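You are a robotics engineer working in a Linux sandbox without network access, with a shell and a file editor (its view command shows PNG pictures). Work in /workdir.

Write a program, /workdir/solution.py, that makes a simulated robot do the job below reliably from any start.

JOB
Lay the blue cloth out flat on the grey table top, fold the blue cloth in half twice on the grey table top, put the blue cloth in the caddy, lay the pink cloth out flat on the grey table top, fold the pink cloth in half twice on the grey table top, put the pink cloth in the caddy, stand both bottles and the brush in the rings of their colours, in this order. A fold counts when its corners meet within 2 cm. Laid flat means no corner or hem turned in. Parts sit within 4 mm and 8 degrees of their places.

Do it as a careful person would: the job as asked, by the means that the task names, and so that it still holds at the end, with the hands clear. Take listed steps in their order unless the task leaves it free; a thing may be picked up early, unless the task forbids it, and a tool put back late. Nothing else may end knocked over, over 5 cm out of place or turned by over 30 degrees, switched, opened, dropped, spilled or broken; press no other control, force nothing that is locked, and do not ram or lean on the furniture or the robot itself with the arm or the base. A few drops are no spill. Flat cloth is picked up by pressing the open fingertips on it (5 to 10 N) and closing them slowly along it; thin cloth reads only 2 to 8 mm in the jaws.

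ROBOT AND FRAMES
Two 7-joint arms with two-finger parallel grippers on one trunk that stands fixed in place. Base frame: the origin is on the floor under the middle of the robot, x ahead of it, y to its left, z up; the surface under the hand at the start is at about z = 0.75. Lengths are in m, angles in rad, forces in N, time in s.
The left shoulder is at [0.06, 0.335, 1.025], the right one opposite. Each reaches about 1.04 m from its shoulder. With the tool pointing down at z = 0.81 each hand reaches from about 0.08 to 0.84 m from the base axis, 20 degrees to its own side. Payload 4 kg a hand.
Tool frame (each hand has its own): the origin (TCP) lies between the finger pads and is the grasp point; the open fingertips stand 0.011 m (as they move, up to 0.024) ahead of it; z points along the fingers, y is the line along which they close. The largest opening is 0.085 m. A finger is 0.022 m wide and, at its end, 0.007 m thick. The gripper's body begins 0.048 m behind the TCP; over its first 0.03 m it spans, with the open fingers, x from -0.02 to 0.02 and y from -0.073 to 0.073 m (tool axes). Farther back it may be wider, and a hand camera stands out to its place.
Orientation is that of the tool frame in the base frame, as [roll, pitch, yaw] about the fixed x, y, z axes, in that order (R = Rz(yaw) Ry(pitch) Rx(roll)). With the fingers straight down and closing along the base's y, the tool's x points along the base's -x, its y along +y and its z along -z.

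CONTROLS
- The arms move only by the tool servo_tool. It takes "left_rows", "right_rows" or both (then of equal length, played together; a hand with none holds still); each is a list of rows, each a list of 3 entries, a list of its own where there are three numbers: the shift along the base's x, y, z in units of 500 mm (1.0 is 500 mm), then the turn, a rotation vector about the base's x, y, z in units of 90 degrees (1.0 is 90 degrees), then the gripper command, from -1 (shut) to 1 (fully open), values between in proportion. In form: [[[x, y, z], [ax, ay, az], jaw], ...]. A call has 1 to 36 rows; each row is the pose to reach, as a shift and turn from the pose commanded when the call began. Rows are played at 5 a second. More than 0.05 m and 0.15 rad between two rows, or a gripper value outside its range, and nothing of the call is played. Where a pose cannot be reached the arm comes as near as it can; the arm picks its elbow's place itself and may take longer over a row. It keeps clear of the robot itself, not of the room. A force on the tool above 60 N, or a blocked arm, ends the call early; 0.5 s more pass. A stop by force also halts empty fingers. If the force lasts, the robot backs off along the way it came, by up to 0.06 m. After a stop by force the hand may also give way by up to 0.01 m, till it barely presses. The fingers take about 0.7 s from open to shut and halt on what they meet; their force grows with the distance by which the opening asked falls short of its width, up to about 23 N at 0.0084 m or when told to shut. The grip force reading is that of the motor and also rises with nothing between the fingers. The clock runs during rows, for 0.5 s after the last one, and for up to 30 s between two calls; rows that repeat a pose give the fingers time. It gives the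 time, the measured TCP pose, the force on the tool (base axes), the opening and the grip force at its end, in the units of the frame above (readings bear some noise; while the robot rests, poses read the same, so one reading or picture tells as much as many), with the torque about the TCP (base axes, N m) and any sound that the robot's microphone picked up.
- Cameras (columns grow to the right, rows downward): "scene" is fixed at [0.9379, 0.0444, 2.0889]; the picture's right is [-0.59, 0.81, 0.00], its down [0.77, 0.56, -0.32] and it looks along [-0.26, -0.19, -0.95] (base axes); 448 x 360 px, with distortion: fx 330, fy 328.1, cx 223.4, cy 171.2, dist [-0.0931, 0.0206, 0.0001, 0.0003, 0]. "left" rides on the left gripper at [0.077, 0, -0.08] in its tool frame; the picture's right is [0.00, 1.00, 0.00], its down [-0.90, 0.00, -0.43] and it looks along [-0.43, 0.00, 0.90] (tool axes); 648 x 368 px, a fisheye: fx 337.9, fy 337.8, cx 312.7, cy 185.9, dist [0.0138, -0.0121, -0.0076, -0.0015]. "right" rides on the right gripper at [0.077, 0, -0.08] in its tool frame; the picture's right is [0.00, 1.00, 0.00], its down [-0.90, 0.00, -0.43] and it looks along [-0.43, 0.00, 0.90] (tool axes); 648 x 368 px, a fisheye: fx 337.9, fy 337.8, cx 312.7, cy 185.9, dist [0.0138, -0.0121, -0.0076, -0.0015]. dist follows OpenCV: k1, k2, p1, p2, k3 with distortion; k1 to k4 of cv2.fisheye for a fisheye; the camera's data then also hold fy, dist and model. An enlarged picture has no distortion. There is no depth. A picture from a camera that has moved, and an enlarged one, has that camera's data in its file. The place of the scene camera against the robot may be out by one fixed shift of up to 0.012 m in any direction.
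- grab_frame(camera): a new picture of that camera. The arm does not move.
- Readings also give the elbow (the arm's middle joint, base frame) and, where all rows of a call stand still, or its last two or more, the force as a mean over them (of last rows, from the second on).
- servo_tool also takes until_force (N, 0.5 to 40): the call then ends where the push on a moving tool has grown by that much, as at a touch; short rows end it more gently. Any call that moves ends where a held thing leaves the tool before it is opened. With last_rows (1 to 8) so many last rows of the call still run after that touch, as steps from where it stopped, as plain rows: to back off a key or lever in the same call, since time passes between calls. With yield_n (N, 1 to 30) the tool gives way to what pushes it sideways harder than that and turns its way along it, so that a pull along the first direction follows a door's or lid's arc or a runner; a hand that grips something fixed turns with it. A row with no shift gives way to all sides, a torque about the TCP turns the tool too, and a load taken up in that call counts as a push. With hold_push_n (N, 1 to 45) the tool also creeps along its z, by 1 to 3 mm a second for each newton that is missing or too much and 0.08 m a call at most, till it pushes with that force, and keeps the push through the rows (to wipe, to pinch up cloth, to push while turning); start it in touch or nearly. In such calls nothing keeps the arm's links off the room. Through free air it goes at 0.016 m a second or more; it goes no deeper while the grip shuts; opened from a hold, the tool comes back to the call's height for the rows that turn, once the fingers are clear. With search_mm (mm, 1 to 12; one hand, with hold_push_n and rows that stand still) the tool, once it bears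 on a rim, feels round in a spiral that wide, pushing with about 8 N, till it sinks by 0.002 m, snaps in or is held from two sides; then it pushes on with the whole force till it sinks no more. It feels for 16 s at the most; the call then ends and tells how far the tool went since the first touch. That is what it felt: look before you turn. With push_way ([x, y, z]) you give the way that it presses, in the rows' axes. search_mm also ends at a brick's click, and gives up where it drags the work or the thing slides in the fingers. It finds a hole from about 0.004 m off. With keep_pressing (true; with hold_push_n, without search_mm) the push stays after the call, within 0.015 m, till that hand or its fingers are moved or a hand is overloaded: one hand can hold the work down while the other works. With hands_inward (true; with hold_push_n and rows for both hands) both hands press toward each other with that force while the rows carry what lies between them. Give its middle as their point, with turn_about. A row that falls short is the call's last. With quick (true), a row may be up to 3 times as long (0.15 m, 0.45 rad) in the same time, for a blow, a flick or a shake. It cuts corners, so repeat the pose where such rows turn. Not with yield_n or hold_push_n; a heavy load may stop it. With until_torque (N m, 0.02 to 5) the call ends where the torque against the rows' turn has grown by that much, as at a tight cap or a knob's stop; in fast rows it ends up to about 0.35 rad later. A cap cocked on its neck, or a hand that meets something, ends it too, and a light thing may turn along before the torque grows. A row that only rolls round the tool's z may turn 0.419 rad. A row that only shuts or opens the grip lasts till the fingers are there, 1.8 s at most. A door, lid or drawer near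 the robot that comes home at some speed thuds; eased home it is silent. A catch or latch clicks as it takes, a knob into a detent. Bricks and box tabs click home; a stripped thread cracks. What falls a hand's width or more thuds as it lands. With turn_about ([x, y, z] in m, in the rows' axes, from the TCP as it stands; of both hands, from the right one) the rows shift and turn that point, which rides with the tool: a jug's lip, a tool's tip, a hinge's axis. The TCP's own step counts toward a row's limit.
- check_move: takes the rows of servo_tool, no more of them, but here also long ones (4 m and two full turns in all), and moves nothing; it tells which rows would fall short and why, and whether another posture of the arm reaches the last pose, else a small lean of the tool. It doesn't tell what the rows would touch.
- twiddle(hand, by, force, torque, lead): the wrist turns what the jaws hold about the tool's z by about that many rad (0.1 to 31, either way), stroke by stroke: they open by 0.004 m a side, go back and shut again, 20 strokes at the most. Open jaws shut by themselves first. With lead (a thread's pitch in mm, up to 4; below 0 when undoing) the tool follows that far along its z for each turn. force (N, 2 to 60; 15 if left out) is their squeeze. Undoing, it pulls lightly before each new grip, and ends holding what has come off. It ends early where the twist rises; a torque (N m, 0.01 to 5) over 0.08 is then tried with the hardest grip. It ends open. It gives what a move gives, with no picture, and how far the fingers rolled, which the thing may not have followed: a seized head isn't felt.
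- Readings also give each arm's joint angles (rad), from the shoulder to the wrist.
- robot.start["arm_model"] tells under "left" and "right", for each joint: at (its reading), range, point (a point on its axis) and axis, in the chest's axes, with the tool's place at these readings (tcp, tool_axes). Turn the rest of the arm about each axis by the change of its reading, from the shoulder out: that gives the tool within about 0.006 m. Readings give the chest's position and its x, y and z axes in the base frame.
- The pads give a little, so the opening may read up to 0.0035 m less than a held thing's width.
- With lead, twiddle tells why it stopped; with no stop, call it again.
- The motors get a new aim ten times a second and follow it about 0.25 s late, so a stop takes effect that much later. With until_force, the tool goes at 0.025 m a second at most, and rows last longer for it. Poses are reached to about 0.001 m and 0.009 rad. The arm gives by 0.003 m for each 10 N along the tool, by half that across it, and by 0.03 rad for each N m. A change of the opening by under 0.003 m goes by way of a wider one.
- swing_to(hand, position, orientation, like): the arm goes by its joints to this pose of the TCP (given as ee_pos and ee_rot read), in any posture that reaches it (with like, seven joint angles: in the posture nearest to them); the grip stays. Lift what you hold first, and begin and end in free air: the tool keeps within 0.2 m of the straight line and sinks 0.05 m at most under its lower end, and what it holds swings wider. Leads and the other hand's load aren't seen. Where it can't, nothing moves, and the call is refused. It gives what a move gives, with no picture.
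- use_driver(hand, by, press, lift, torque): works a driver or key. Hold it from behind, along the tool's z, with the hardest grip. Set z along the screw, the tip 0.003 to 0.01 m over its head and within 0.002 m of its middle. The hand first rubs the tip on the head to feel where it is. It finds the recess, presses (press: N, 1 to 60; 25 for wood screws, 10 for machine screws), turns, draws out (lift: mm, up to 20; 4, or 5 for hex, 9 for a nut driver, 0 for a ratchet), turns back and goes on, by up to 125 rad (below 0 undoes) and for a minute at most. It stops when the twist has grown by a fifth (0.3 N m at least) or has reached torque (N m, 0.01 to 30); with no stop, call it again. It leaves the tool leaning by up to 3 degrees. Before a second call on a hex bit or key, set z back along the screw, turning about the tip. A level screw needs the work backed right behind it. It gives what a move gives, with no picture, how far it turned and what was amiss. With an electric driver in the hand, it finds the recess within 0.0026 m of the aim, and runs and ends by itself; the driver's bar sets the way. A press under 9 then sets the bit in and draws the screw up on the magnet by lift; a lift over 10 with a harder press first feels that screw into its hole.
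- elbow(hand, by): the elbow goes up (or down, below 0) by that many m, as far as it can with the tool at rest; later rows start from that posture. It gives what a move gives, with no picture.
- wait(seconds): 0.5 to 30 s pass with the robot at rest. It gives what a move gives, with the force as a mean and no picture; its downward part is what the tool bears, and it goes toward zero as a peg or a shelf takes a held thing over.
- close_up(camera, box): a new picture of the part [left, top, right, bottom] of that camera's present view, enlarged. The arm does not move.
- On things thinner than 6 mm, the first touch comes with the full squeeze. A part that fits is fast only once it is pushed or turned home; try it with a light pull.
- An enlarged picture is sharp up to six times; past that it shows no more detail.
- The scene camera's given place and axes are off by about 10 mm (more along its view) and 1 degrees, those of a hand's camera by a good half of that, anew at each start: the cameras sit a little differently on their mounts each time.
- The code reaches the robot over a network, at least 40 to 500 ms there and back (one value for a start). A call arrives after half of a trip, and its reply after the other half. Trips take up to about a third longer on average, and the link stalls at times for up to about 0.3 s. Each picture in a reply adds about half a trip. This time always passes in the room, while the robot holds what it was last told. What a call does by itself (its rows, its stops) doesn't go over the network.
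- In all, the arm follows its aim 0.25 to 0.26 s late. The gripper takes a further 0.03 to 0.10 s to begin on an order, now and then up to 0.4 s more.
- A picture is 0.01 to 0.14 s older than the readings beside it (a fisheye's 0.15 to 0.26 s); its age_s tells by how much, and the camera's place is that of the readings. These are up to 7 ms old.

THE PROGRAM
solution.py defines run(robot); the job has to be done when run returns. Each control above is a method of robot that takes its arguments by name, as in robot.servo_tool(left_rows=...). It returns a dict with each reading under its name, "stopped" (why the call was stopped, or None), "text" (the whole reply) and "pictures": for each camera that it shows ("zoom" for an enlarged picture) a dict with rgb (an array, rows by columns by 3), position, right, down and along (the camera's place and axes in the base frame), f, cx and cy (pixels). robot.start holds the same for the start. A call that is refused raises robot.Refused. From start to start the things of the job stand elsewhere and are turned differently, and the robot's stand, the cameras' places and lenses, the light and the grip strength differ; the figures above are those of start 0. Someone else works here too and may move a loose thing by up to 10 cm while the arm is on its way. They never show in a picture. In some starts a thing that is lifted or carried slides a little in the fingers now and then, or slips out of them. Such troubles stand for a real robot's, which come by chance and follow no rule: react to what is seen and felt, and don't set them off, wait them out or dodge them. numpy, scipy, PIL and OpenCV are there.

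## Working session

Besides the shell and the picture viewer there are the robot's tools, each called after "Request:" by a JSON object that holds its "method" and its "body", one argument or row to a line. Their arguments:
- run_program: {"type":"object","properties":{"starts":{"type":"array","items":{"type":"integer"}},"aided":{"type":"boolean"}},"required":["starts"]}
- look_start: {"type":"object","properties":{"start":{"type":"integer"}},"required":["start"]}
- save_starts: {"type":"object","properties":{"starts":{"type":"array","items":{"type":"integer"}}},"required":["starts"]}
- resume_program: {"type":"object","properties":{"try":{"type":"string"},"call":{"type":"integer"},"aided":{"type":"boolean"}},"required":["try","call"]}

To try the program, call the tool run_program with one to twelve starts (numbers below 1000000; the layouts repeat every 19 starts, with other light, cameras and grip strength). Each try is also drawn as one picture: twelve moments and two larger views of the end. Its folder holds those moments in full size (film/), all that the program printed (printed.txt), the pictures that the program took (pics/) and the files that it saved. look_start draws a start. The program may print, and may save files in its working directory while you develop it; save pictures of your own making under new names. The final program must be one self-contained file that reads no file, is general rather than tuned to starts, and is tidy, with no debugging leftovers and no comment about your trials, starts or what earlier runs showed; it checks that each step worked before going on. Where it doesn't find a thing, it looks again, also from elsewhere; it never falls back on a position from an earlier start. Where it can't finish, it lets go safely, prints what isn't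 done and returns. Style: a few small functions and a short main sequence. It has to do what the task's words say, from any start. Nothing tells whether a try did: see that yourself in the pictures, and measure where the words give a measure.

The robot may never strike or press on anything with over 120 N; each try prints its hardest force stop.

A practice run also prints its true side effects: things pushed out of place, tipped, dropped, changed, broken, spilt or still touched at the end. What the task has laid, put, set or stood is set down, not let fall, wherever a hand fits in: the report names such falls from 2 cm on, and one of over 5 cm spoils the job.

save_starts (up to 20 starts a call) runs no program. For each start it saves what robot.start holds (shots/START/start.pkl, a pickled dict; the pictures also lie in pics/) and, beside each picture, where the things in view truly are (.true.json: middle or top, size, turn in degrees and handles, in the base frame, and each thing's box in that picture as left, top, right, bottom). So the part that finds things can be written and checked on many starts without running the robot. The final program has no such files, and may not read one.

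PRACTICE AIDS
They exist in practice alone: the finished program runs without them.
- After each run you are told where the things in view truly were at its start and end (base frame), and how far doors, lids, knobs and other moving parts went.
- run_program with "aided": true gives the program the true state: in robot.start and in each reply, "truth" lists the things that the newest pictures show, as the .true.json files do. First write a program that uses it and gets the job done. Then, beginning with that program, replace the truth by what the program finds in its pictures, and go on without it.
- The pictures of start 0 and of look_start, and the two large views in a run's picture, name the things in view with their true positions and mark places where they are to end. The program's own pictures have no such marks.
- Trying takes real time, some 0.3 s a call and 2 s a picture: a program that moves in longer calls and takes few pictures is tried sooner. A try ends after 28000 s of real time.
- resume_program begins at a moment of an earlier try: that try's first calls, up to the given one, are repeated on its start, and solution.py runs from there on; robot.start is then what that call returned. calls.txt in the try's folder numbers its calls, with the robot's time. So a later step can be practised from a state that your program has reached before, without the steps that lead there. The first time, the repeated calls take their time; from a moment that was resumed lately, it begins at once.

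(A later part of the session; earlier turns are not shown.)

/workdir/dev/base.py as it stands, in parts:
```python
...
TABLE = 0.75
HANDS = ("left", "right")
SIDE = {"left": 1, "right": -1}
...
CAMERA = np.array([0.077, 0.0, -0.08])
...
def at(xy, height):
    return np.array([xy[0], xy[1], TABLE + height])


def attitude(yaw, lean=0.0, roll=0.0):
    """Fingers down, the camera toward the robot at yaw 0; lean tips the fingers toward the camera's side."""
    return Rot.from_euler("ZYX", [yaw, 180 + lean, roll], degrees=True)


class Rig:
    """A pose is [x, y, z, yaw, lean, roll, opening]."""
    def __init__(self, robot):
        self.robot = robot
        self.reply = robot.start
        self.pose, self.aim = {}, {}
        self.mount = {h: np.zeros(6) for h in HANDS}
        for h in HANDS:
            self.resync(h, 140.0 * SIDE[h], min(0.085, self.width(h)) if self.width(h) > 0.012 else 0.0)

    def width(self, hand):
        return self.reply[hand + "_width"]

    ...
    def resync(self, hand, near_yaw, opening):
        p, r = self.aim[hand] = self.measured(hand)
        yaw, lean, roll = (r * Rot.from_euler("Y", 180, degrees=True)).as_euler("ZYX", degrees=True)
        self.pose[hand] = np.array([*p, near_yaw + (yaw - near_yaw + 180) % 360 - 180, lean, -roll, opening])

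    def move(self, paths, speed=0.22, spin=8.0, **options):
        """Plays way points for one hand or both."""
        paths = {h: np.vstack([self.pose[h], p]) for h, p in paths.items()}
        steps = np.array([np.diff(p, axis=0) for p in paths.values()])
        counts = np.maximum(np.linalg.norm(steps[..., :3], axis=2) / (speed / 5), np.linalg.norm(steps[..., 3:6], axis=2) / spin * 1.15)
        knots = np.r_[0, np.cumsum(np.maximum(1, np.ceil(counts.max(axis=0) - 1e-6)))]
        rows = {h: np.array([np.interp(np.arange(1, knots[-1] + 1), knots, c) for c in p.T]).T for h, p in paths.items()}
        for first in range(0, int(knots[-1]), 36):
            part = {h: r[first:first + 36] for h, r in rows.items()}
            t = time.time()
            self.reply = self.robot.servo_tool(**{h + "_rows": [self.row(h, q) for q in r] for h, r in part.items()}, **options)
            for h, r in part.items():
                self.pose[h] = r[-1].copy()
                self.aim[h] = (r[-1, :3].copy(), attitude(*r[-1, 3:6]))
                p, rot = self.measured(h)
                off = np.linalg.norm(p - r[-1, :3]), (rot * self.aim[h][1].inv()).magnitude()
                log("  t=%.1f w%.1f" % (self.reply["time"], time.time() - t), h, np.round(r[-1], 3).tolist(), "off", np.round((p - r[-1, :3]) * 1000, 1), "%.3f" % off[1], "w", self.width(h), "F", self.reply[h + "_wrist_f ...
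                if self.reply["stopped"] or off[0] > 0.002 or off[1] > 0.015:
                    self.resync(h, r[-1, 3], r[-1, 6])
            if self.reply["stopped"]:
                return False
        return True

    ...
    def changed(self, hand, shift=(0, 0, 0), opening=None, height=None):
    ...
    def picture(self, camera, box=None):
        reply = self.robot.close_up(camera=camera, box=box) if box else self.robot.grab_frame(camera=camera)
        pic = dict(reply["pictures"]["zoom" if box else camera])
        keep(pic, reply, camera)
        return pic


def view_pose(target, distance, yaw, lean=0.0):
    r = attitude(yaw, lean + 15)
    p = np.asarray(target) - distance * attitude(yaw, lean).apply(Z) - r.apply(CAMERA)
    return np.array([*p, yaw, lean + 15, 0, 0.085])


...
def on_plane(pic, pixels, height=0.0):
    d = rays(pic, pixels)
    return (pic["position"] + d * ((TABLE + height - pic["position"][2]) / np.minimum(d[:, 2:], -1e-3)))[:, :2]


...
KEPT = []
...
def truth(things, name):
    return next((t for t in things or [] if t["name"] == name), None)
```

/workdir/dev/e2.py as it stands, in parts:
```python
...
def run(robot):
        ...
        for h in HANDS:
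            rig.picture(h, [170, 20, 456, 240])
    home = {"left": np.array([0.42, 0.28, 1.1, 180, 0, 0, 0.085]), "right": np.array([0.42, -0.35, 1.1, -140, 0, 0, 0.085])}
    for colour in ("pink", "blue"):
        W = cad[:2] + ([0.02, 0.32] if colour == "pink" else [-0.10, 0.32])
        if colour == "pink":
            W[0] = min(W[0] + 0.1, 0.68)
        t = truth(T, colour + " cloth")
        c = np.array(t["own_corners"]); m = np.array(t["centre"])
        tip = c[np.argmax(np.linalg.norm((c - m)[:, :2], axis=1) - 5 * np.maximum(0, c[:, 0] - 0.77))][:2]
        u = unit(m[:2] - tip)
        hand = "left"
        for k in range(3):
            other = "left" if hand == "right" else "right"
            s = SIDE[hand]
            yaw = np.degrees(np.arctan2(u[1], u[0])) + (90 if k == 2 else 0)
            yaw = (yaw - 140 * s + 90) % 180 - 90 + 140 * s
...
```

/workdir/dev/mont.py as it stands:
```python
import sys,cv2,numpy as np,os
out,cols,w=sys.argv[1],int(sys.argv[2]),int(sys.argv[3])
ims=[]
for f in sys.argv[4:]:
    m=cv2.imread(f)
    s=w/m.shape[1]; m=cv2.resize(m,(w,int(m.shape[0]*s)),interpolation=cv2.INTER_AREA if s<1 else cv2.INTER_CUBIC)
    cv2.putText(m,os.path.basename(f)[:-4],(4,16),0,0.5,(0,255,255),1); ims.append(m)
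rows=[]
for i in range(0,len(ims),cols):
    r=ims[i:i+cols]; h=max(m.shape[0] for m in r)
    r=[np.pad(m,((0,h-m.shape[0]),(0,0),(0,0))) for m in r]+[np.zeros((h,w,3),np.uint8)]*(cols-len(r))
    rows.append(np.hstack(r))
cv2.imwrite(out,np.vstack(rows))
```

```bash
cd /workdir; cat > dev/ortho.py <<'EOF'
import sys,glob,pickle,cv2,numpy as np,os
def load(f):
    p=pickle.load(open(f,'rb')); p['rgb']=cv2.imdecode(p['png'],1)[...,::-1].copy(); return p
def proj(p,P):
    d=P-p['position']; z=d@p['along']
    return np.stack([p['cx']+p['f']*(d@p['right'])/z,p['cy']+p['f']*(d@p['down'])/z],-1)
def ortho(p,n=360,span=0.5):
    h,w=p['rgb'].shape[:2]
    d=p['along']+p['right']*(w/2-p['cx'])/p['f']+p['down']*(h*0.45-p['cy'])/p['f']
    c=p['position']+d*(0.752-p['position'][2])/d[2]
    if 'centre' in p: c=p['centre']
    g=(np.arange(n)-n/2)*span/n
    P=np.stack(np.broadcast_arrays(c[0]-g[:,None],c[1]-g[None,:],0.752),-1)
    m=cv2.remap(cv2.GaussianBlur(p['rgb'][...,::-1],(0,0),0.6),proj(p,P).astype(np.float32),None,cv2.INTER_LINEAR)
    px=lambda q:(int(round((c[1]-q[1])*n/span+n/2)),int(round((c[0]-q[0])*n/span+n/2)))
    for t in p.get('truth') or []:
        for i,q in enumerate(t.get('own_corners',[])):
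            cv2.circle(m,px(q),3,(0,255,255),1); cv2.putText(m,str(i),px(q),0,0.4,(0,255,255),1)
    for q in p.get('marks',[]):
        cv2.drawMarker(m,px(q),(0,255,0),cv2.MARKER_CROSS,9)
    return m
if __name__=='__main__':
    cols,n=int(sys.argv[1]),int(sys.argv[2]); ims=[]
    for f in sys.argv[3:]:
        m=ortho(load(f),n); cv2.putText(m,f.split('start')[-1][:-4],(3,12),0,0.45,(0,255,0),1); ims.append(m)
    ims+=[ims[0]*0]*(-len(ims)%cols)
    cv2.imwrite('/workdir/pics/m.png',np.vstack([np.hstack(ims[i:i+cols]) for i in range(0,len(ims),cols)]))
EOF
python3 dev/ortho.py 5 360 runs/004_start1/k00[89].pkl runs/004_start1/k01?.pkl runs/004_start5/k01?.pkl runs/004_start8/k009.pkl runs/004_start8/k01?.pkl; sed -n '1,4p;13,36p' runs/004_start7/log.txt | cut -c1-220
```

```text
  t=2.9 w1.5 left [0.312, 0.461, 0.974, 10.0, -10.0, 0.0, 0.085] off [-2.7 -1.1  0.1] 0.005 w 0.0851 F [-0.2, 1.5, 0.4] q [-2.0, 0.5, -1.9, 2.2, 0.6, 1.0, 2.8] elb 0.50 
  t=2.9 w1.5 right [0.485, -0.279, 0.99, -10.0, -10.0, 0.0, 0.085] off [ 1.4 -0.3  1.7] 0.003 w 0.0854 F [-0.1, -0.7, 0.4] q [-0.1, 0.2, -0.3, 1.8, 0.2, 1.0, 2.7] elb -0.35 
  pic 0 left
  pic 1 right
  t=17.6 w1.7 left [0.259, 0.451, 0.902, 190.0, 30.0, 0.0, 0.085] off [13.5 11.8 26.4] 0.213 w 0.0851 F [0.5, 0.6, -0.2] q [-2.0, -0.1, -0.8, 2.5, -0.8, 0.8, 1.9] elb 0.27 
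  t=17.6 w1.7 right [0.432, -0.269, 0.918, -190.0, 30.0, 0.0, 0.085] off [ 2.  -2.   1.2] 0.008 w 0.0854 F [0.4, 0.1, 0.7] q [1.4, 0.2, 1.2, 2.4, -0.1, 0.2, -0.3] elb -0.23 
  pic 6 left
  pic 7 right
  t=22.5 w1.2 right [0.42, -0.35, 1.1, -140.0, 0.0, 0.0, 0.085] off [-1.4 -1.6 -0.9] 0.007 w 0.0854 F [0.3, 0.3, 0.0] q [2.0, -0.3, 1.7, 1.6, 0.3, 1.5, 0.5] elb -0.43 
  t=27.6 w2.9 left [0.709, 0.383, 0.79, 182.726, 0.0, 0.0, 0.04] off [-1.2 -2.6  0.3] 0.004 w 0.0401 F [-0.1, 0.5, 0.0] q [-0.2, 1.1, -0.3, 1.0, 0.3, 1.2, -0.1] elb 0.41 
  t=29.7 w3.5 left [0.708, 0.38, 0.76, 182.521, 0.115, -0.034, 0.04] off [ 0.9 -0.3 14.8] 0.001 w 0.0401 F [-0.2, -0.4, 1.5] q [-0.2, 1.1, -0.3, 1.0, 0.3, 1.1, -0.1] elb 0.41 stopped in row 6 (left hand): the force on th
  t=37.6 w12.2 left [0.709, 0.38, 0.775, 182.521, 0.115, -0.091, 0.0] off [ 0.4 -0.4  1.2] 0.006 w 0.0001 F [0.1, -0.1, 7.0] q [-0.2, 1.1, -0.3, 1.0, 0.3, 1.1, -0.1] elb 0.42 
  t=38.9 w2.1 left [0.709, 0.38, 0.83, 182.521, 0.115, -0.091, 0.0] off [-1.7  1.8 -3.7] 0.004 w 0.0001 F [0.0, 0.7, 0.6] q [-0.2, 1.0, -0.3, 0.9, 0.3, 1.2, -0.1] elb 0.41 
  t=42.9 w2.1 left [0.542, -0.045, 1.2, 135.0, 45.0, 0.0, 0.0] off [ 1.4 -2.4 -1.5] 0.006 w 0.0001 F [0.5, 1.3, 0.1] q [0.0, 0.3, -0.8, 1.4, 0.2, 0.7, -0.0] elb 0.34 
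  t=47.2 w2.5 left [0.592, 0.335, 0.78, 180.0, 0.0, 0.0, 0.0] off [1.  1.8 2.2] 0.005 w 0.0001 F [-0.7, 0.6, 0.7] q [-0.2, 0.9, -0.3, 1.5, 0.3, 0.8, -0.2] elb 0.40 
  t=49.7 w2.9 left [0.593, 0.337, 0.9, 179.885, 0.115, -0.206, 0.05] off [-0.6 -0.5 -0.1] 0.004 w 0.05 F [0.6, -0.2, 0.5] q [-0.2, 0.7, -0.4, 1.4, 0.3, 1.1, -0.2] elb 0.40 
  t=53.1 w1.9 left [0.42, 0.33, 1.1, 180.0, 0.0, 0.0, 0.085] off [ 42.1   1.8 -51.8] 0.006 w 0.0768 F [-0.4, -0.3, -0.4] q [-0.4, 0.3, -0.5, 1.6, 0.1, 1.3, -0.1] elb 0.37 
  t=53.1 w1.9 right [0.48, 0.135, 1.088, -170.0, 25.0, 0.0, 0.085] off [ -17.8 -133.3    3.2] 0.185 w 0.0854 F [-0.2, 0.1, 0.8] q [3.1, -0.7, 1.6, 1.4, 1.0, 1.5, -1.1] elb -0.34 
  pic 8 right
  t=54.9 w0.7 left [0.42, 0.28, 1.1, 180.0, 0.0, 0.0, 0.085] off [ 0.9 -1.3  0.8] 0.006 w 0.0851 F [0.0, 0.2, 0.1] q [-0.3, 0.2, -0.5, 1.5, 0.1, 1.5, -0.2] elb 0.35 
  t=56.0 w0.6 right [0.688, 0.352, 0.79, -211.28, 0.0, 0.0, 0.04] off [-226.1 -351.1  301.3] 0.914 w 0.0812 F [-0.3, -0.8, 0.4] q [3.1, -0.7, 1.6, 1.4, 1.0, 1.5, -1.1] elb -0.34 
  t=62.7 w3.1 right [0.462, 0.001, 0.913, -162.009, 18.22, 0.263, 0.04] off [ 0.7 -2.  39. ] 0.002 w 0.04 F [-0.4, 0.0, -0.8] q [3.1, -0.9, 1.6, 1.8, 1.2, 1.4, -1.4] elb -0.34 
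  t=64.0 w0.9 right [0.462, 0.001, 0.76, -162.009, 18.22, 0.263, 0.04] off [  2.2  -2.6 182.4] 0.010 w 0.04 F [0.1, -0.7, 0.4] q [3.1, -0.9, 1.6, 1.8, 1.3, 1.3, -1.4] elb -0.35 
  t=66.1 w1.0 right [0.464, -0.001, 0.942, -162.124, 18.163, 0.836, 0.0] off [ 3.3  0.6 -6.2] 0.013 w 0.0212 F [-0.3, 0.0, 0.1] q [3.1, -1.0, 1.6, 1.8, 1.3, 1.3, -1.4] elb -0.34 
  t=67.7 w0.7 right [0.467, -0.001, 0.83, -162.697, 18.621, 0.779, 0.0] off [1.000e-01 2.000e-01 1.062e+02] 0.002 w 0.0 F [-0.6, 0.0, 0.3] q [3.1, -0.9, 1.6, 1.8, 1.3, 1.3, -1.4] elb -0.34 
  t=69.0 w0.7 right [0.542, 0.275, 1.2, -135.0, 45.0, 0.0, 0.0] off [ -73.1 -270.  -242.1] 0.638 w 0.0 F [-0.2, 0.0, -0.2] q [3.1, -0.9, 1.6, 1.7, 1.2, 1.3, -1.3] elb -0.34 
  t=70.0 w0.8 right [0.592, -0.025, 0.78, -180.0, 0.0, 0.0, 0.0] off [-120.8   29.7  176.6] 0.458 w 0.0 F [0.6, -0.5, 0.3] q [3.1, -0.9, 1.6, 1.7, 1.2, 1.3, -1.3] elb -0.34 
  t=72.0 w0.9 right [0.471, 0.005, 0.9, -162.296, 19.194, 1.409, 0.05] off [ 0.4 -1.  43.7] 0.009 w 0.0496 F [0.3, -0.2, -0.2] q [3.1, -0.9, 1.6, 1.8, 1.3, 1.3, -1.4] elb -0.34 
```

View /workdir/pics/m.png

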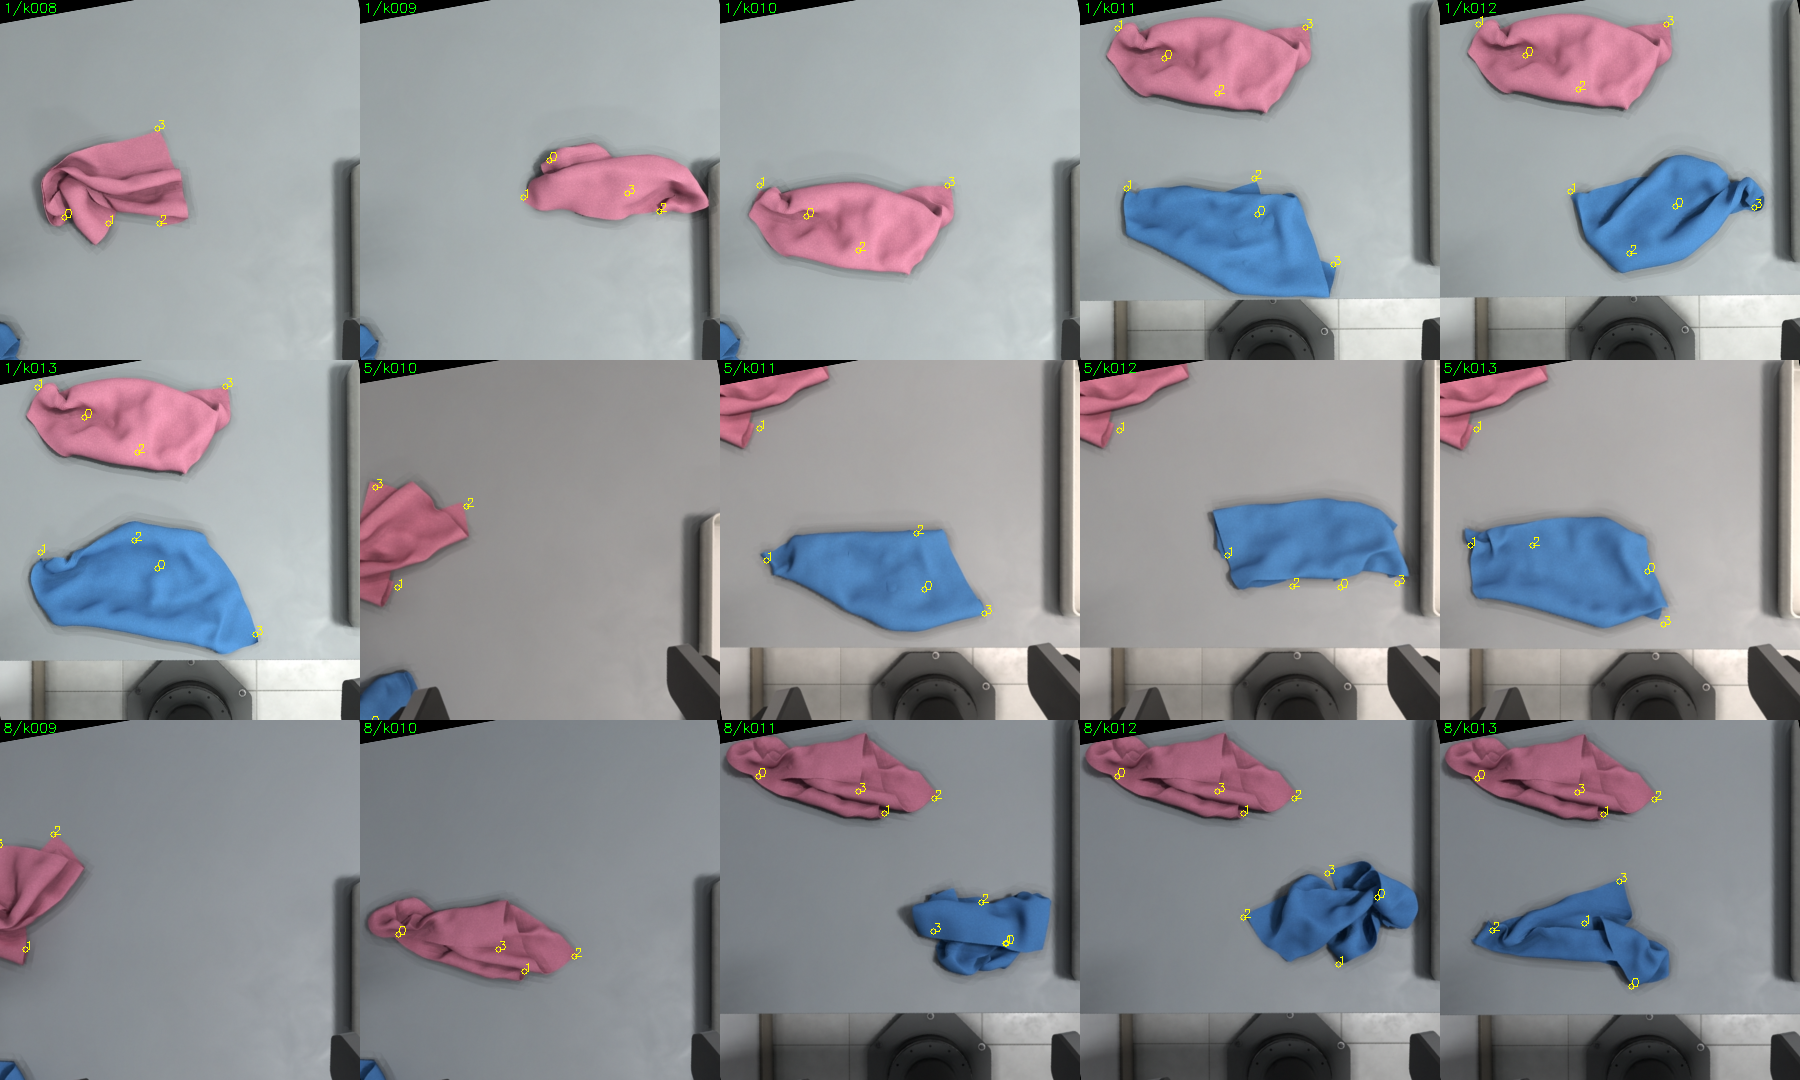

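```bash
cd /workdir; for s in 1 5 8; do echo == $s; grep -E ", 0\.0\] off" runs/004_start$s/log.txt | sed -E 's/.*t=([0-9.]+) w[0-9.]+ (\w+) \[[^,]*,[^,]*, ([0-9.]+).* w ([0-9.e-]+) F.*elb [0-9.-]+(.*)/\1:\3:\4\5/' | tr '\n' ' '; echo; done; grep close_up runs/004_start5/calls.txt | tail -6 | tr '\n' ';';  grep close_up runs/004_start1/calls.txt | tail -6| tr '\n' ';'
cat > dev/cal.py <<'EOF'
import sys,itertools,time; sys.path.insert(0,'dev')
from ortho import *
from scipy.optimize import least_squares
from scipy.spatial.transform import Rotation as Rot
unit=lambda v:v/np.linalg.norm(v,axis=-1,keepdims=True)
def axes(p): return np.array([p['right'],p['down'],p['along']])
def feats(p):
    g=cv2.createCLAHE(4.0,(8,8)).apply(cv2.cvtColor(p['rgb'],cv2.COLOR_RGB2GRAY))
    k,d=cv2.SIFT_create(4000,contrastThreshold=0.01).detectAndCompute(g,None)
    uv=np.array([q.pt for q in k])
    return unit(np.c_[(uv-[p['cx'],p['cy']])/p['f'],np.ones(len(uv))]),d
def gap(m,pa,pb,a,b):
    R=Rot.from_rotvec(m[3:])
    da,db=R.apply(a)@axes(pa),R.apply(b)@axes(pb)
    return unit(np.cross(da,db))@(pa['position']+m[:3]@axes(pa)-pb['position']-m[:3]@axes(pb))
for s in (1,5,7,8):
  for h in (0,1):
    ps=[load(f'runs/004_start{s}/k{i:03d}.pkl') for i in range(h,8,2)]
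    F=[feats(p) for p in ps]; pairs=[]
    for i,j in itertools.combinations(range(4),2):
        ms=[a for a,b in cv2.BFMatcher().knnMatch(F[i][1],F[j][1],2) if a.distance<0.75*b.distance]
        a,b=F[i][0][[q.queryIdx for q in ms]],F[j][0][[q.trainIdx for q in ms]]
        ok=(abs(gap(np.zeros(6),ps[i],ps[j],a,b))<0.03)&(np.linalg.norm(a-b,axis=1)>0.01)
        pairs.append((ps[i],ps[j],a[ok],b[ok]))
    f=lambda m:np.concatenate([gap(m,*q) for q in pairs if len(q[2])]+[m*0.05])
    m=np.zeros(6)
    for sc in (0.003,0.0005): m=least_squares(f,m,loss='cauchy',f_scale=sc).x
    print(s,h,[len(q[2]) for q in pairs],[int((abs(gap(m,*q))<0.0007).sum()) for q in pairs if len(q[2])],np.round(m[:3]*1000,1),np.round(np.degrees(m[3:]),2),np.round(np.median(abs(f(m)))*1000,2))
EOF
echo; python3 dev/cal.py; cd runs/004_start1/pics;  python3 /workdir/dev/mont.py /workdir/pics/m.png 4 400 $(ls *zoom.png | head -8)
```

```text
== 1
28.9:0.774:0.0073  30.5:0.83:0.0026  34.2:1.2:0.0026  38.2:0.78:0.0026  57.4:0.774:0.0081  59.0:0.83:0.0022  61.6:1.2:0.0022  65.3:0.78:0.0022  87.4:0.775:0.0066  88.9:0.83:0.0023  91.8:1.2:0.0023  95.8:0.78:0.0023  110.6:0.773:0.002  111.6:0.83:0.0018  115.5:1.13:0.0018  119.2:0.78:0.002  134.8:0.774:0.002  135.8:0.83:0.002  138.9:1.13:0.002  142.5:0.78:0.002  157.1:0.774:0.0024  158.1:0.83:0.0024  161.8:1.13:0.0024  166.2:0.78:0.0024  
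== 5
24.3:0.774:0.0  25.3:0.83:0.0  28.6:1.2:0.0  32.7:0.78:0.0  54.3:0.774:0.0  56.1:0.83:0.0  60.0:1.2:0.0  64.5:0.78:0.0  84.3:0.776:0.0003  85.5:0.83:0.0003  89.3:1.2:0.0003  93.4:0.78:0.0003  110.3:0.774:0.0022  111.3:0.83:0.0022  116.2:1.13:0.0022  120.0:0.78:0.0022  139.0:0.774:0.0063  140.5:0.83:0.0019  143.9:1.13:0.0019  147.5:0.78:0.0019  163.3:0.774:0.0023  164.3:0.83:0.0023  167.2:1.13:0.0023  171.1:0.78:0.0023  
== 8
21.7:0.776:0.0  22.6:0.83:0.0  26.2:1.2:0.0  30.2:0.78:0.0  51.3:0.774:0.0003  52.3:0.83:0.0003  56.0:1.2:0.0003  59.6:0.78:0.0003  74.9:0.776:0.0019  76.1:0.83:0.0019  79.8:1.2:0.0019  83.8:0.78:0.0019  104.5:0.774:0.0006  105.5:0.83:0.0006  110.5:1.13:0.0004  112.2:0.78:0.0 stopped in row 6 (left hand): the held thing left the tool; the commanded pose is now the  127.7:0.774:0.0023  128.7:0.83:0.0023  132.1:1.13:0.0023  135.6:0.78:0.0023  150.9:0.774:0.0018  151.8:0.83:0.0018  155.2:1.13:0.0018  159.6:0.78:0.0018  
26 38.7 s close_up;36 68.9 s close_up;46 99.8 s close_up;56 125.4 s close_up;66 152.3 s close_up;76 176.9 s close_up;26 43.5 s close_up;36 71.0 s close_up;46 100.5 s close_up;56 125.1 s close_up;66 146.9 s close_up;76 171.5 s close_up;
1 0 [203, 199, 308, 213, 507, 323] [193, 185, 278, 194, 488, 288] [-3.4 -2.3  4.5] [ 0.24 -0.22  0.03] 0.1
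1 1 [14, 22, 44, 20, 19, 37] [1, 4, 8, 5, 2, 12] [-3.5  0.3 23. ] [1.55 0.36 1.48] 3.82
5 0 [135, 95, 156, 131, 270, 191] [117, 71, 126, 108, 249, 148] [-2.7 -3.4 -0.7] [0.08 0.12 0.04] 0.12
5 1 [17, 21, 43, 39, 39, 27] [1, 2, 12, 5, 9, 5] [ -2.5 -10.3  93.9] [ 1.37 -0.06  7.74] 3.66
7 0 [102, 62, 93, 134, 218, 162] [80, 39, 76, 105, 191, 119] [-1.3  2.  -6.9] [-0.33  0.09 -0.53] 0.16
7 1 [28, 19, 63, 27, 42, 38] [8, 5, 42, 4, 10, 16] [-2.8  7.1 -0.3] [0.54 0.37 1.89] 1.81
8 0 [94, 62, 71, 133, 288, 153] [83, 54, 66, 106, 257, 115] [ 0.   5.6 -2.2] [ 0.29 -0.12 -0.5 ] 0.12
8 1 [17, 20, 29, 20, 47, 55] [0, 4, 6, 5, 9, 12] [-4.7 -1.4 18.9] [ 0.38  0.54 -0.68] 3.03
```

View /workdir/pics/m.png

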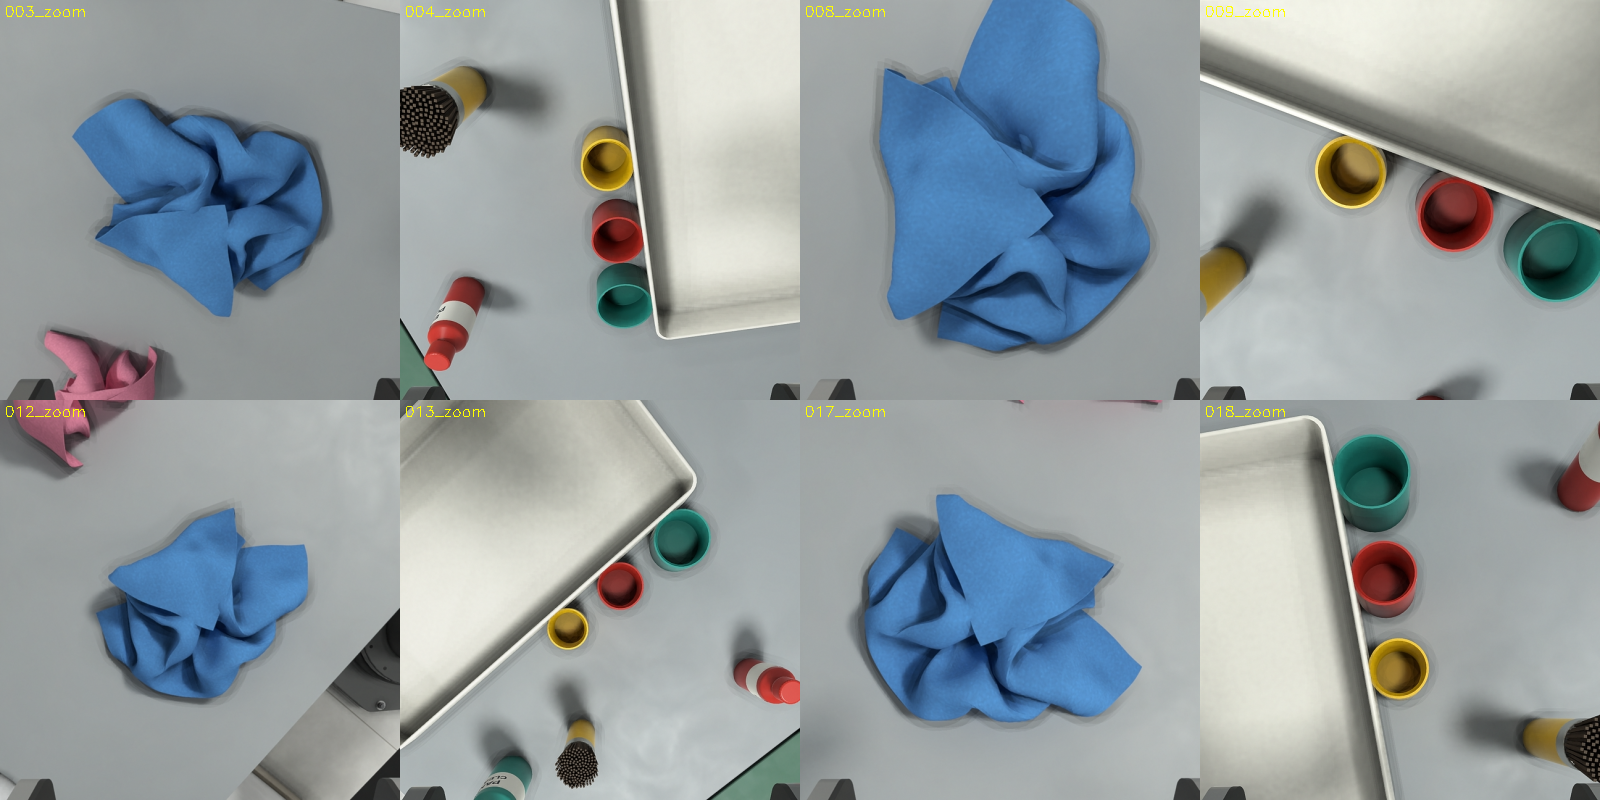

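```bash
cd /workdir; python3 - <<'EOF'
s=open('dev/base.py').read()
s=s.replace('''def attitude(yaw, lean=0.0, roll=0.0):
    """Fingers down, the camera toward the robot at yaw 0; lean tips the fingers toward the camera's side."""
    return Rot.from_euler("ZYX", [yaw, 180 + lean, roll], degrees=True)
''','''def heading(degrees):
    return np.array([np.cos(np.radians(degrees)), np.sin(np.radians(degrees))])


def bearing(v):
    return np.degrees(np.arctan2(v[1], v[0]))


def nearest(angle, to, period=360):
    return to + (angle - to + period / 2) % period - period / 2


def attitude(yaw, tip_x=0.0, tip_y=0.0):
    """Fingers down and then tipped toward x and y; at yaw 0 the camera is on the robot's side."""
    return Rot.from_rotvec([tip_y, -tip_x, 0], degrees=True) * Rot.from_euler("ZY", [yaw, 180], degrees=True)
''')
s=s.replace('''self.resync(h, 140.0 * SIDE[h], ''','''self.resync(h, SIDE[h] * (160 - np.degrees(self.reply[h + "_joint angles"][6])), ''')
s=s.replace('''        yaw, lean, roll = (r * Rot.from_euler("Y", 180, degrees=True)).as_euler("ZYX", degrees=True)
        self.pose[hand] = np.array([*p, near_yaw + (yaw - near_yaw + 180) % 360 - 180, lean, -roll, opening])
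''','''        z = r.apply(Z)
        tip = unit(z[:2]) * np.degrees(np.arccos(np.clip(-z[2], -1, 1)))
        yaw = bearing((attitude(0) * attitude(0, *tip).inv() * r).apply(-X))
        self.pose[hand] = np.array([*p, nearest(yaw, near_yaw), *tip, opening])
''')
s=s.replace('''    r = attitude(yaw, lean + 15)
    p = np.asarray(target) - distance * attitude(yaw, lean).apply(Z) - r.apply(CAMERA)
    return np.array([*p, yaw, lean + 15, 0, 0.085])''','''    tip = np.asarray(slant) - 15 * heading(yaw)
    r = attitude(yaw, *tip)
    p = np.asarray(target) - r.apply(CAMERA + distance * np.array([-0.259, 0, 0.966]))
    return np.array([*p, yaw, *tip, 0.085])''').replace("distance, yaw, lean=0.0","distance, yaw, slant=(0, 0)")
s=s.replace('''np.round(r[-1], 3).tolist(), "off", np.round((p - r[-1, :3]) * 1000, 1)''','''"%.3f %.3f %.3f %.0f %.0f %.0f %.3f" % tuple(r[-1]), "off %.0f %.0f %.0f" % tuple((p - r[-1, :3]) * 1000)''')
open('dev/base.py','w').write(s)
EOF
cat > dev/e3lib.py <<'EOF'

WIDE = [130, 30, 496, 230]
FAST = dict(speed=0.35, spin=18, quick=True)

def look(rig, W, name):
    rig.move({"left": [[0.52, W[1] + 0.25, 1.08, 250, 0, 0, 0.085]], "right": [view_pose(at(W, 0), 0.42, -270, (5, 22))]}, **FAST)
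    pic = rig.picture("right", WIDE)
    t = truth(KEPT[-1]["truth"], name)
    print(t["own_corners"], t["lies_open"], t["top_z"])
    return np.array(t["own_corners"])[:, :2]

def pinch(rig, grips, opening=0.05, force=7):
    """grips: hand -> x, y, yaw, lean"""
    rig.move({h: [[*at(g[:2], z), g[2], *(g[3] * heading(g[2])), opening] for z in (0.10, 0.045)] for h, g in grips.items()}, **FAST)
    rig.move({h: [[*at(g[:2], 0.025), g[2], *(g[3] * heading(g[2])), opening]] for h, g in grips.items()}, speed=0.05)
    rig.move({h: [rig.changed(h, opening=w) for w in np.linspace(opening, 0, 8)] for h in grips}, hold_push_n=force)
    print("pinched", [rig.width(h) for h in grips], end=" ")
    rig.move({h: [rig.changed(h, height=0.05)] for h in grips})
    print([rig.width(h) for h in grips])

def release(rig, hands, way, opening=0.04, wipe=0.04):
    way = np.array([*way, 0])
    rig.move({h: [rig.changed(h, way * opening / 2, opening), rig.changed(h, way * (opening / 2 + wipe), opening), rig.changed(h, way * (opening / 2 + wipe) + 0.05 * Z, opening)] for h in hands}, speed=0.06)

def spread(rig, W, L=0.25):
    d = np.linalg.norm(rig.pose["left"][:2] - rig.pose["right"][:2])
    def pose(h, x, z, tip):
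        return [x, W[1] + SIDE[h] * d / 2, TABLE + z, 270 * SIDE[h], tip, -10 * SIDE[h], 0]
    rig.move({h: [pose(h, rig.pose[h][0] * 0.7 + 0.3 * W[0], 0.22, 10), pose(h, W[0] + L / 2 + 0.08, L + 0.04, 35)] for h in HANDS})
    d = L
    rig.move({h: [pose(h, W[0] + L / 2 + 0.08, L + 0.04, 35)] for h in HANDS}, speed=0.02, until_force=3)
    d = np.linalg.norm(rig.pose["left"][:2] - rig.pose["right"][:2]) - 0.01
    print("stretched", d, [rig.width(h) for h in HANDS], [rig.reply[h + "_wrist_force"] for h in HANDS])
    rig.picture("scene")
    rig.move({h: [pose(h, W[0] - L / 2 + 0.07, 0.05, 0), pose(h, W[0] - L / 2 + 0.03, 0.029, 0)] for h in HANDS}, speed=0.18)
    rig.picture("right")
    release(rig, HANDS, [-1, 0])
EOF
cat > dev/e3.py <<'EOF'

def run(robot):
    rig = Rig(robot)
    W = np.array([0.50, 0.04])
    c = look(rig, W, "blue cloth")
    pinch(rig, {"left": [*(c[1] + [0, -0.02]), 270, 10], "right": [*(c[2] + [-0.01, 0.01]), -270, 10]})
    spread(rig, W)
    for k in range(2):
        c = look(rig, W, "blue cloth")
        far = c[np.argsort(-c[:, 0])[:2]]
        r, l = far[np.argsort(far[:, 1])]
        pinch(rig, {"left": [*(l + [-0.008, -0.018]), 270, 10], "right": [*(r + [-0.008, 0.018]), -270, 10]})
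        rig.picture("right")
        spread(rig, W)
    look(rig, W, "blue cloth")
EOF
cat dev/base.py dev/e3lib.py dev/e3.py > solution.py
```

```text
(no output)
```

Request:
{"method": "resume_program", "body": {
  "try": "004_start5",
  "call": 56,
  "aided": true
}}

```text
start 5: the program ran to its end; ended at 207 s after 40 calls; force stops 0; side effects: none; picture: runs/005_start5/film.png
truly, at the start (base frame, m): blue cloth middle [0.425, 0.339, 0.772], its own corners [[0.422, 0.344, 0.751], [0.38, 0.241, 0.751], [0.364, 0.308, 0.775], [0.488, 0.398, 0.751]], 26% lying open; grey table top top [0.7, 0.05, 0.75], turned 90.0 degrees; caddy top [0.522, -0.215, 0.754], turned -90.0 degrees; pink cloth middle [0.648, 0.31, 0.765], its own corners [[0.597, 0.372, 0.751], [0.613, 0.289, 0.751], [0.729, 0.2, 0.751], [0.736, 0.335, 0.757]], 29% lying open; spray bottle middle [0.369, -0.431, 0.81], turned 168.0 degrees; polish bottle middle [0.559, -0.424, 0.795], turned 92.0 degrees; dusting brush middle [0.443, -0.436, 0.798], turned -8.0 degrees; panel caddy middle [0.522, -0.238, 0.77], turned -90.0 degrees
truly, at the end (base frame, m): blue cloth middle [0.524, 0.057, 0.751], its own corners [[0.409, -0.089, 0.751], [0.387, 0.169, 0.756], [0.639, 0.202, 0.753], [0.666, -0.06, 0.751]], 98% lying open; grey table top top [0.7, 0.05, 0.75], turned 90.0 degrees; caddy top [0.522, -0.215, 0.754], turned -90.0 degrees; pink cloth middle [0.656, 0.334, 0.759], its own corners [[0.598, 0.384, 0.751], [0.612, 0.308, 0.751], [0.724, 0.213, 0.751], [0.75, 0.339, 0.756]], 30% lying open; spray bottle middle [0.369, -0.431, 0.81], turned 168.0 degrees; polish bottle middle [0.559, -0.424, 0.795], turned 92.0 degrees; dusting brush middle [0.443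, -0.436, 0.798], turned -8.0 degrees; panel caddy middle [0.522, -0.238, 0.77], turned -90.0 degrees
[[0.389, 0.079, 0.751], [0.429, 0.298, 0.752], [0.466, 0.09, 0.751], [0.355, -0.005, 0.751]] 0.42 0.779
pinched [0.0076, 0.0021] [0.0026, 0.0021]
stretched 0.19040002495009825 [0.0026, 0.0021] [[-0.4, -1.8, -0.3], [-0.4, 2.6, 0.4]]
[[0.426, -0.089, 0.76], [0.336, 0.128, 0.754], [0.59, 0.113, 0.751], [0.559, -0.119, 0.751]] 0.74 0.77
pinched [0.0073, 0.0041] [0.0073, 0.002]
stretched 0.21290056078888628 [0.0071, 0.002] [[-0.5, -1.5, 0.0], [-0.1, 0.9, -0.5]]
[[0.645, -0.086, 0.756], [0.645, 0.169, 0.752], [0.385, 0.172, 0.756], [0.39, -0.087, 0.763]] 0.96 0.763
pinched [0.0085, 0.0018] [0.0085, 0.0018]
stretched 0.22450008528783097 [0.002, 0.0011] [[0.1, -2.4, -0.3], [-0.1, 1.8, -0.1]]
[[0.409, -0.089, 0.751], [0.387, 0.169, 0.756], [0.639, 0.202, 0.753], [0.666, -0.06, 0.751]] 0.98 0.763
```

```bash
cd /workdir; d=$(ls -d runs/005*); head -24 $d/log.txt | cut -c1-200; python3 dev/mont.py pics/m.png 4 450 $(ls $d/pics/*.png | grep -v 000_)
```

```text
  t=128.4 w1.6 left 0.520 0.290 1.080 250 0 0 0.085 off -1 -1 0 0.008 w 0.0853 F [0.4, 0.3, -0.6] q [-0.1, 0.4, -0.3, 1.3, 0.1, 1.5, -1.4] elb 0.35 
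  t=128.4 w1.6 right 0.472 -0.031 1.068 -270 5 7 0.085 off 1 -0 0 0.001 w 0.0851 F [-0.2, 0.3, 0.7] q [1.1, 0.4, 0.8, 1.3, -0.4, 1.4, -1.9] elb -0.18 
  pic 0 right
  t=130.6 w1.4 left 0.429 0.278 0.795 270 -0 -10 0.050 off 0 0 1 0.007 w 0.0499 F [0.8, 0.6, 0.5] q [-0.2, 0.6, -0.2, 2.1, -0.1, 0.5, -1.5] elb 0.38 
  t=130.6 w1.4 right 0.456 0.100 0.795 -270 -0 10 0.050 off 1 1 0 0.002 w 0.0507 F [-0.1, -0.5, 0.2] q [1.1, 0.9, 0.5, 1.5, -0.7, 0.9, -1.8] elb -0.05 
  t=131.7 w1.5 left 0.429 0.278 0.775 270 -0 -10 0.050 off -1 -0 0 0.007 w 0.0499 F [-0.1, 0.4, -0.2] q [-0.2, 0.6, -0.2, 2.1, -0.1, 0.4, -1.5] elb 0.38 
  t=131.7 w1.5 right 0.456 0.100 0.775 -270 -0 10 0.050 off -0 1 1 0.002 w 0.0507 F [0.3, 0.7, 0.6] q [1.0, 0.9, 0.5, 1.5, -0.7, 0.8, -1.8] elb -0.05 
  t=139.9 w23.2 left 0.429 0.278 0.775 270 -0 -10 0.000 off -1 -1 1 0.007 w 0.0076 F [-1.4, 0.2, 7.5] q [-0.2, 0.6, -0.2, 2.1, -0.1, 0.4, -1.5] elb 0.38 
  t=139.9 w23.2 right 0.456 0.100 0.775 -270 -0 10 0.000 off 1 3 2 0.003 w 0.0021 F [-2.2, 0.0, 8.1] q [1.0, 0.9, 0.5, 1.5, -0.7, 0.8, -1.8] elb -0.04 
  t=141.3 w4.7 left 0.429 0.278 0.800 270 -0 -10 0.000 off 0 -1 -2 0.006 w 0.0026 F [-0.6, -0.6, -0.8] q [-0.2, 0.6, -0.2, 2.1, -0.1, 0.5, -1.5] elb 0.38 
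  t=141.3 w4.7 right 0.457 0.103 0.800 -270 0 10 0.000 off -1 -2 -5 0.004 w 0.0021 F [0.4, 0.0, -0.1] q [1.1, 0.9, 0.5, 1.5, -0.7, 0.9, -1.8] elb -0.05 
  t=144.6 w10.9 left 0.705 0.129 1.040 270 35 -10 0.000 off 0 -0 -2 0.004 w 0.0026 F [0.5, 0.7, 0.4] q [0.3, 0.5, -0.1, 1.4, 0.1, 0.6, -2.0] elb 0.28 
  t=144.6 w10.9 right 0.705 -0.049 1.040 -270 35 10 0.000 off 1 0 0 0.003 w 0.0021 F [0.4, -0.1, 0.2] q [0.9, 0.6, 0.7, 1.3, -0.5, 0.7, -1.6] elb -0.15 
  t=146.4 w4.8 left 0.705 0.165 1.040 270 35 -10 0.000 off -0 -25 -0 0.006 w 0.0026 F [-0.4, -1.8, -0.3] q [0.2, 0.5, -0.1, 1.4, 0.1, 0.6, -1.9] elb 0.29 stopped in row 6 (left hand): the force on the
  t=146.4 w4.8 right 0.705 -0.085 1.040 -270 35 10 0.000 off -0 25 0 0.004 w 0.0021 F [-0.4, 2.6, 0.4] q [0.8, 0.6, 0.7, 1.4, -0.5, 0.7, -1.6] elb -0.16 stopped in row 6 (left hand): the force on the 
  pic 1 scene
  t=150.4 w12.0 left 0.405 0.135 0.779 270 0 -10 0.000 off 1 1 0 0.009 w 0.0026 F [0.1, -0.6, 2.8] q [0.2, 0.6, -0.2, 2.1, -0.1, 0.4, -1.9] elb 0.28 
  t=150.4 w12.0 right 0.405 -0.055 0.779 -270 0 10 0.000 off 1 -1 -0 0.005 w 0.0021 F [-0.2, -0.8, -0.2] q [0.8, 0.7, 0.4, 2.0, -0.8, 0.6, -1.4] elb -0.14 
  pic 2 right
  t=153.5 w6.0 left 0.345 0.135 0.829 270 0 -10 0.040 off -1 1 0 0.004 w 0.0401 F [-0.1, 0.3, 0.1] q [0.3, 0.4, -0.3, 2.2, -0.1, 0.4, -2.0] elb 0.29 
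  t=153.5 w6.0 right 0.345 -0.055 0.829 -270 0 10 0.040 off 1 -2 -0 0.006 w 0.0402 F [-0.8, 0.0, -1.4] q [1.0, 0.5, 0.5, 2.1, -0.7, 0.6, -1.6] elb -0.16 
  t=156.1 w1.5 left 0.520 0.290 1.080 250 0 0 0.085 off 0 1 -1 0.005 w 0.0851 F [0.5, 0.5, 0.5] q [-0.0, 0.4, -0.2, 1.3, 0.1, 1.5, -1.4] elb 0.34 
  t=156.1 w1.5 right 0.472 -0.031 1.068 -270 5 7 0.085 off -1 1 2 0.005 w 0.0848 F [-0.2, 0.6, 1.0] q [1.0, 0.4, 0.7, 1.3, -0.4, 1.4, -1.9] elb -0.18 
  pic 3 right
```

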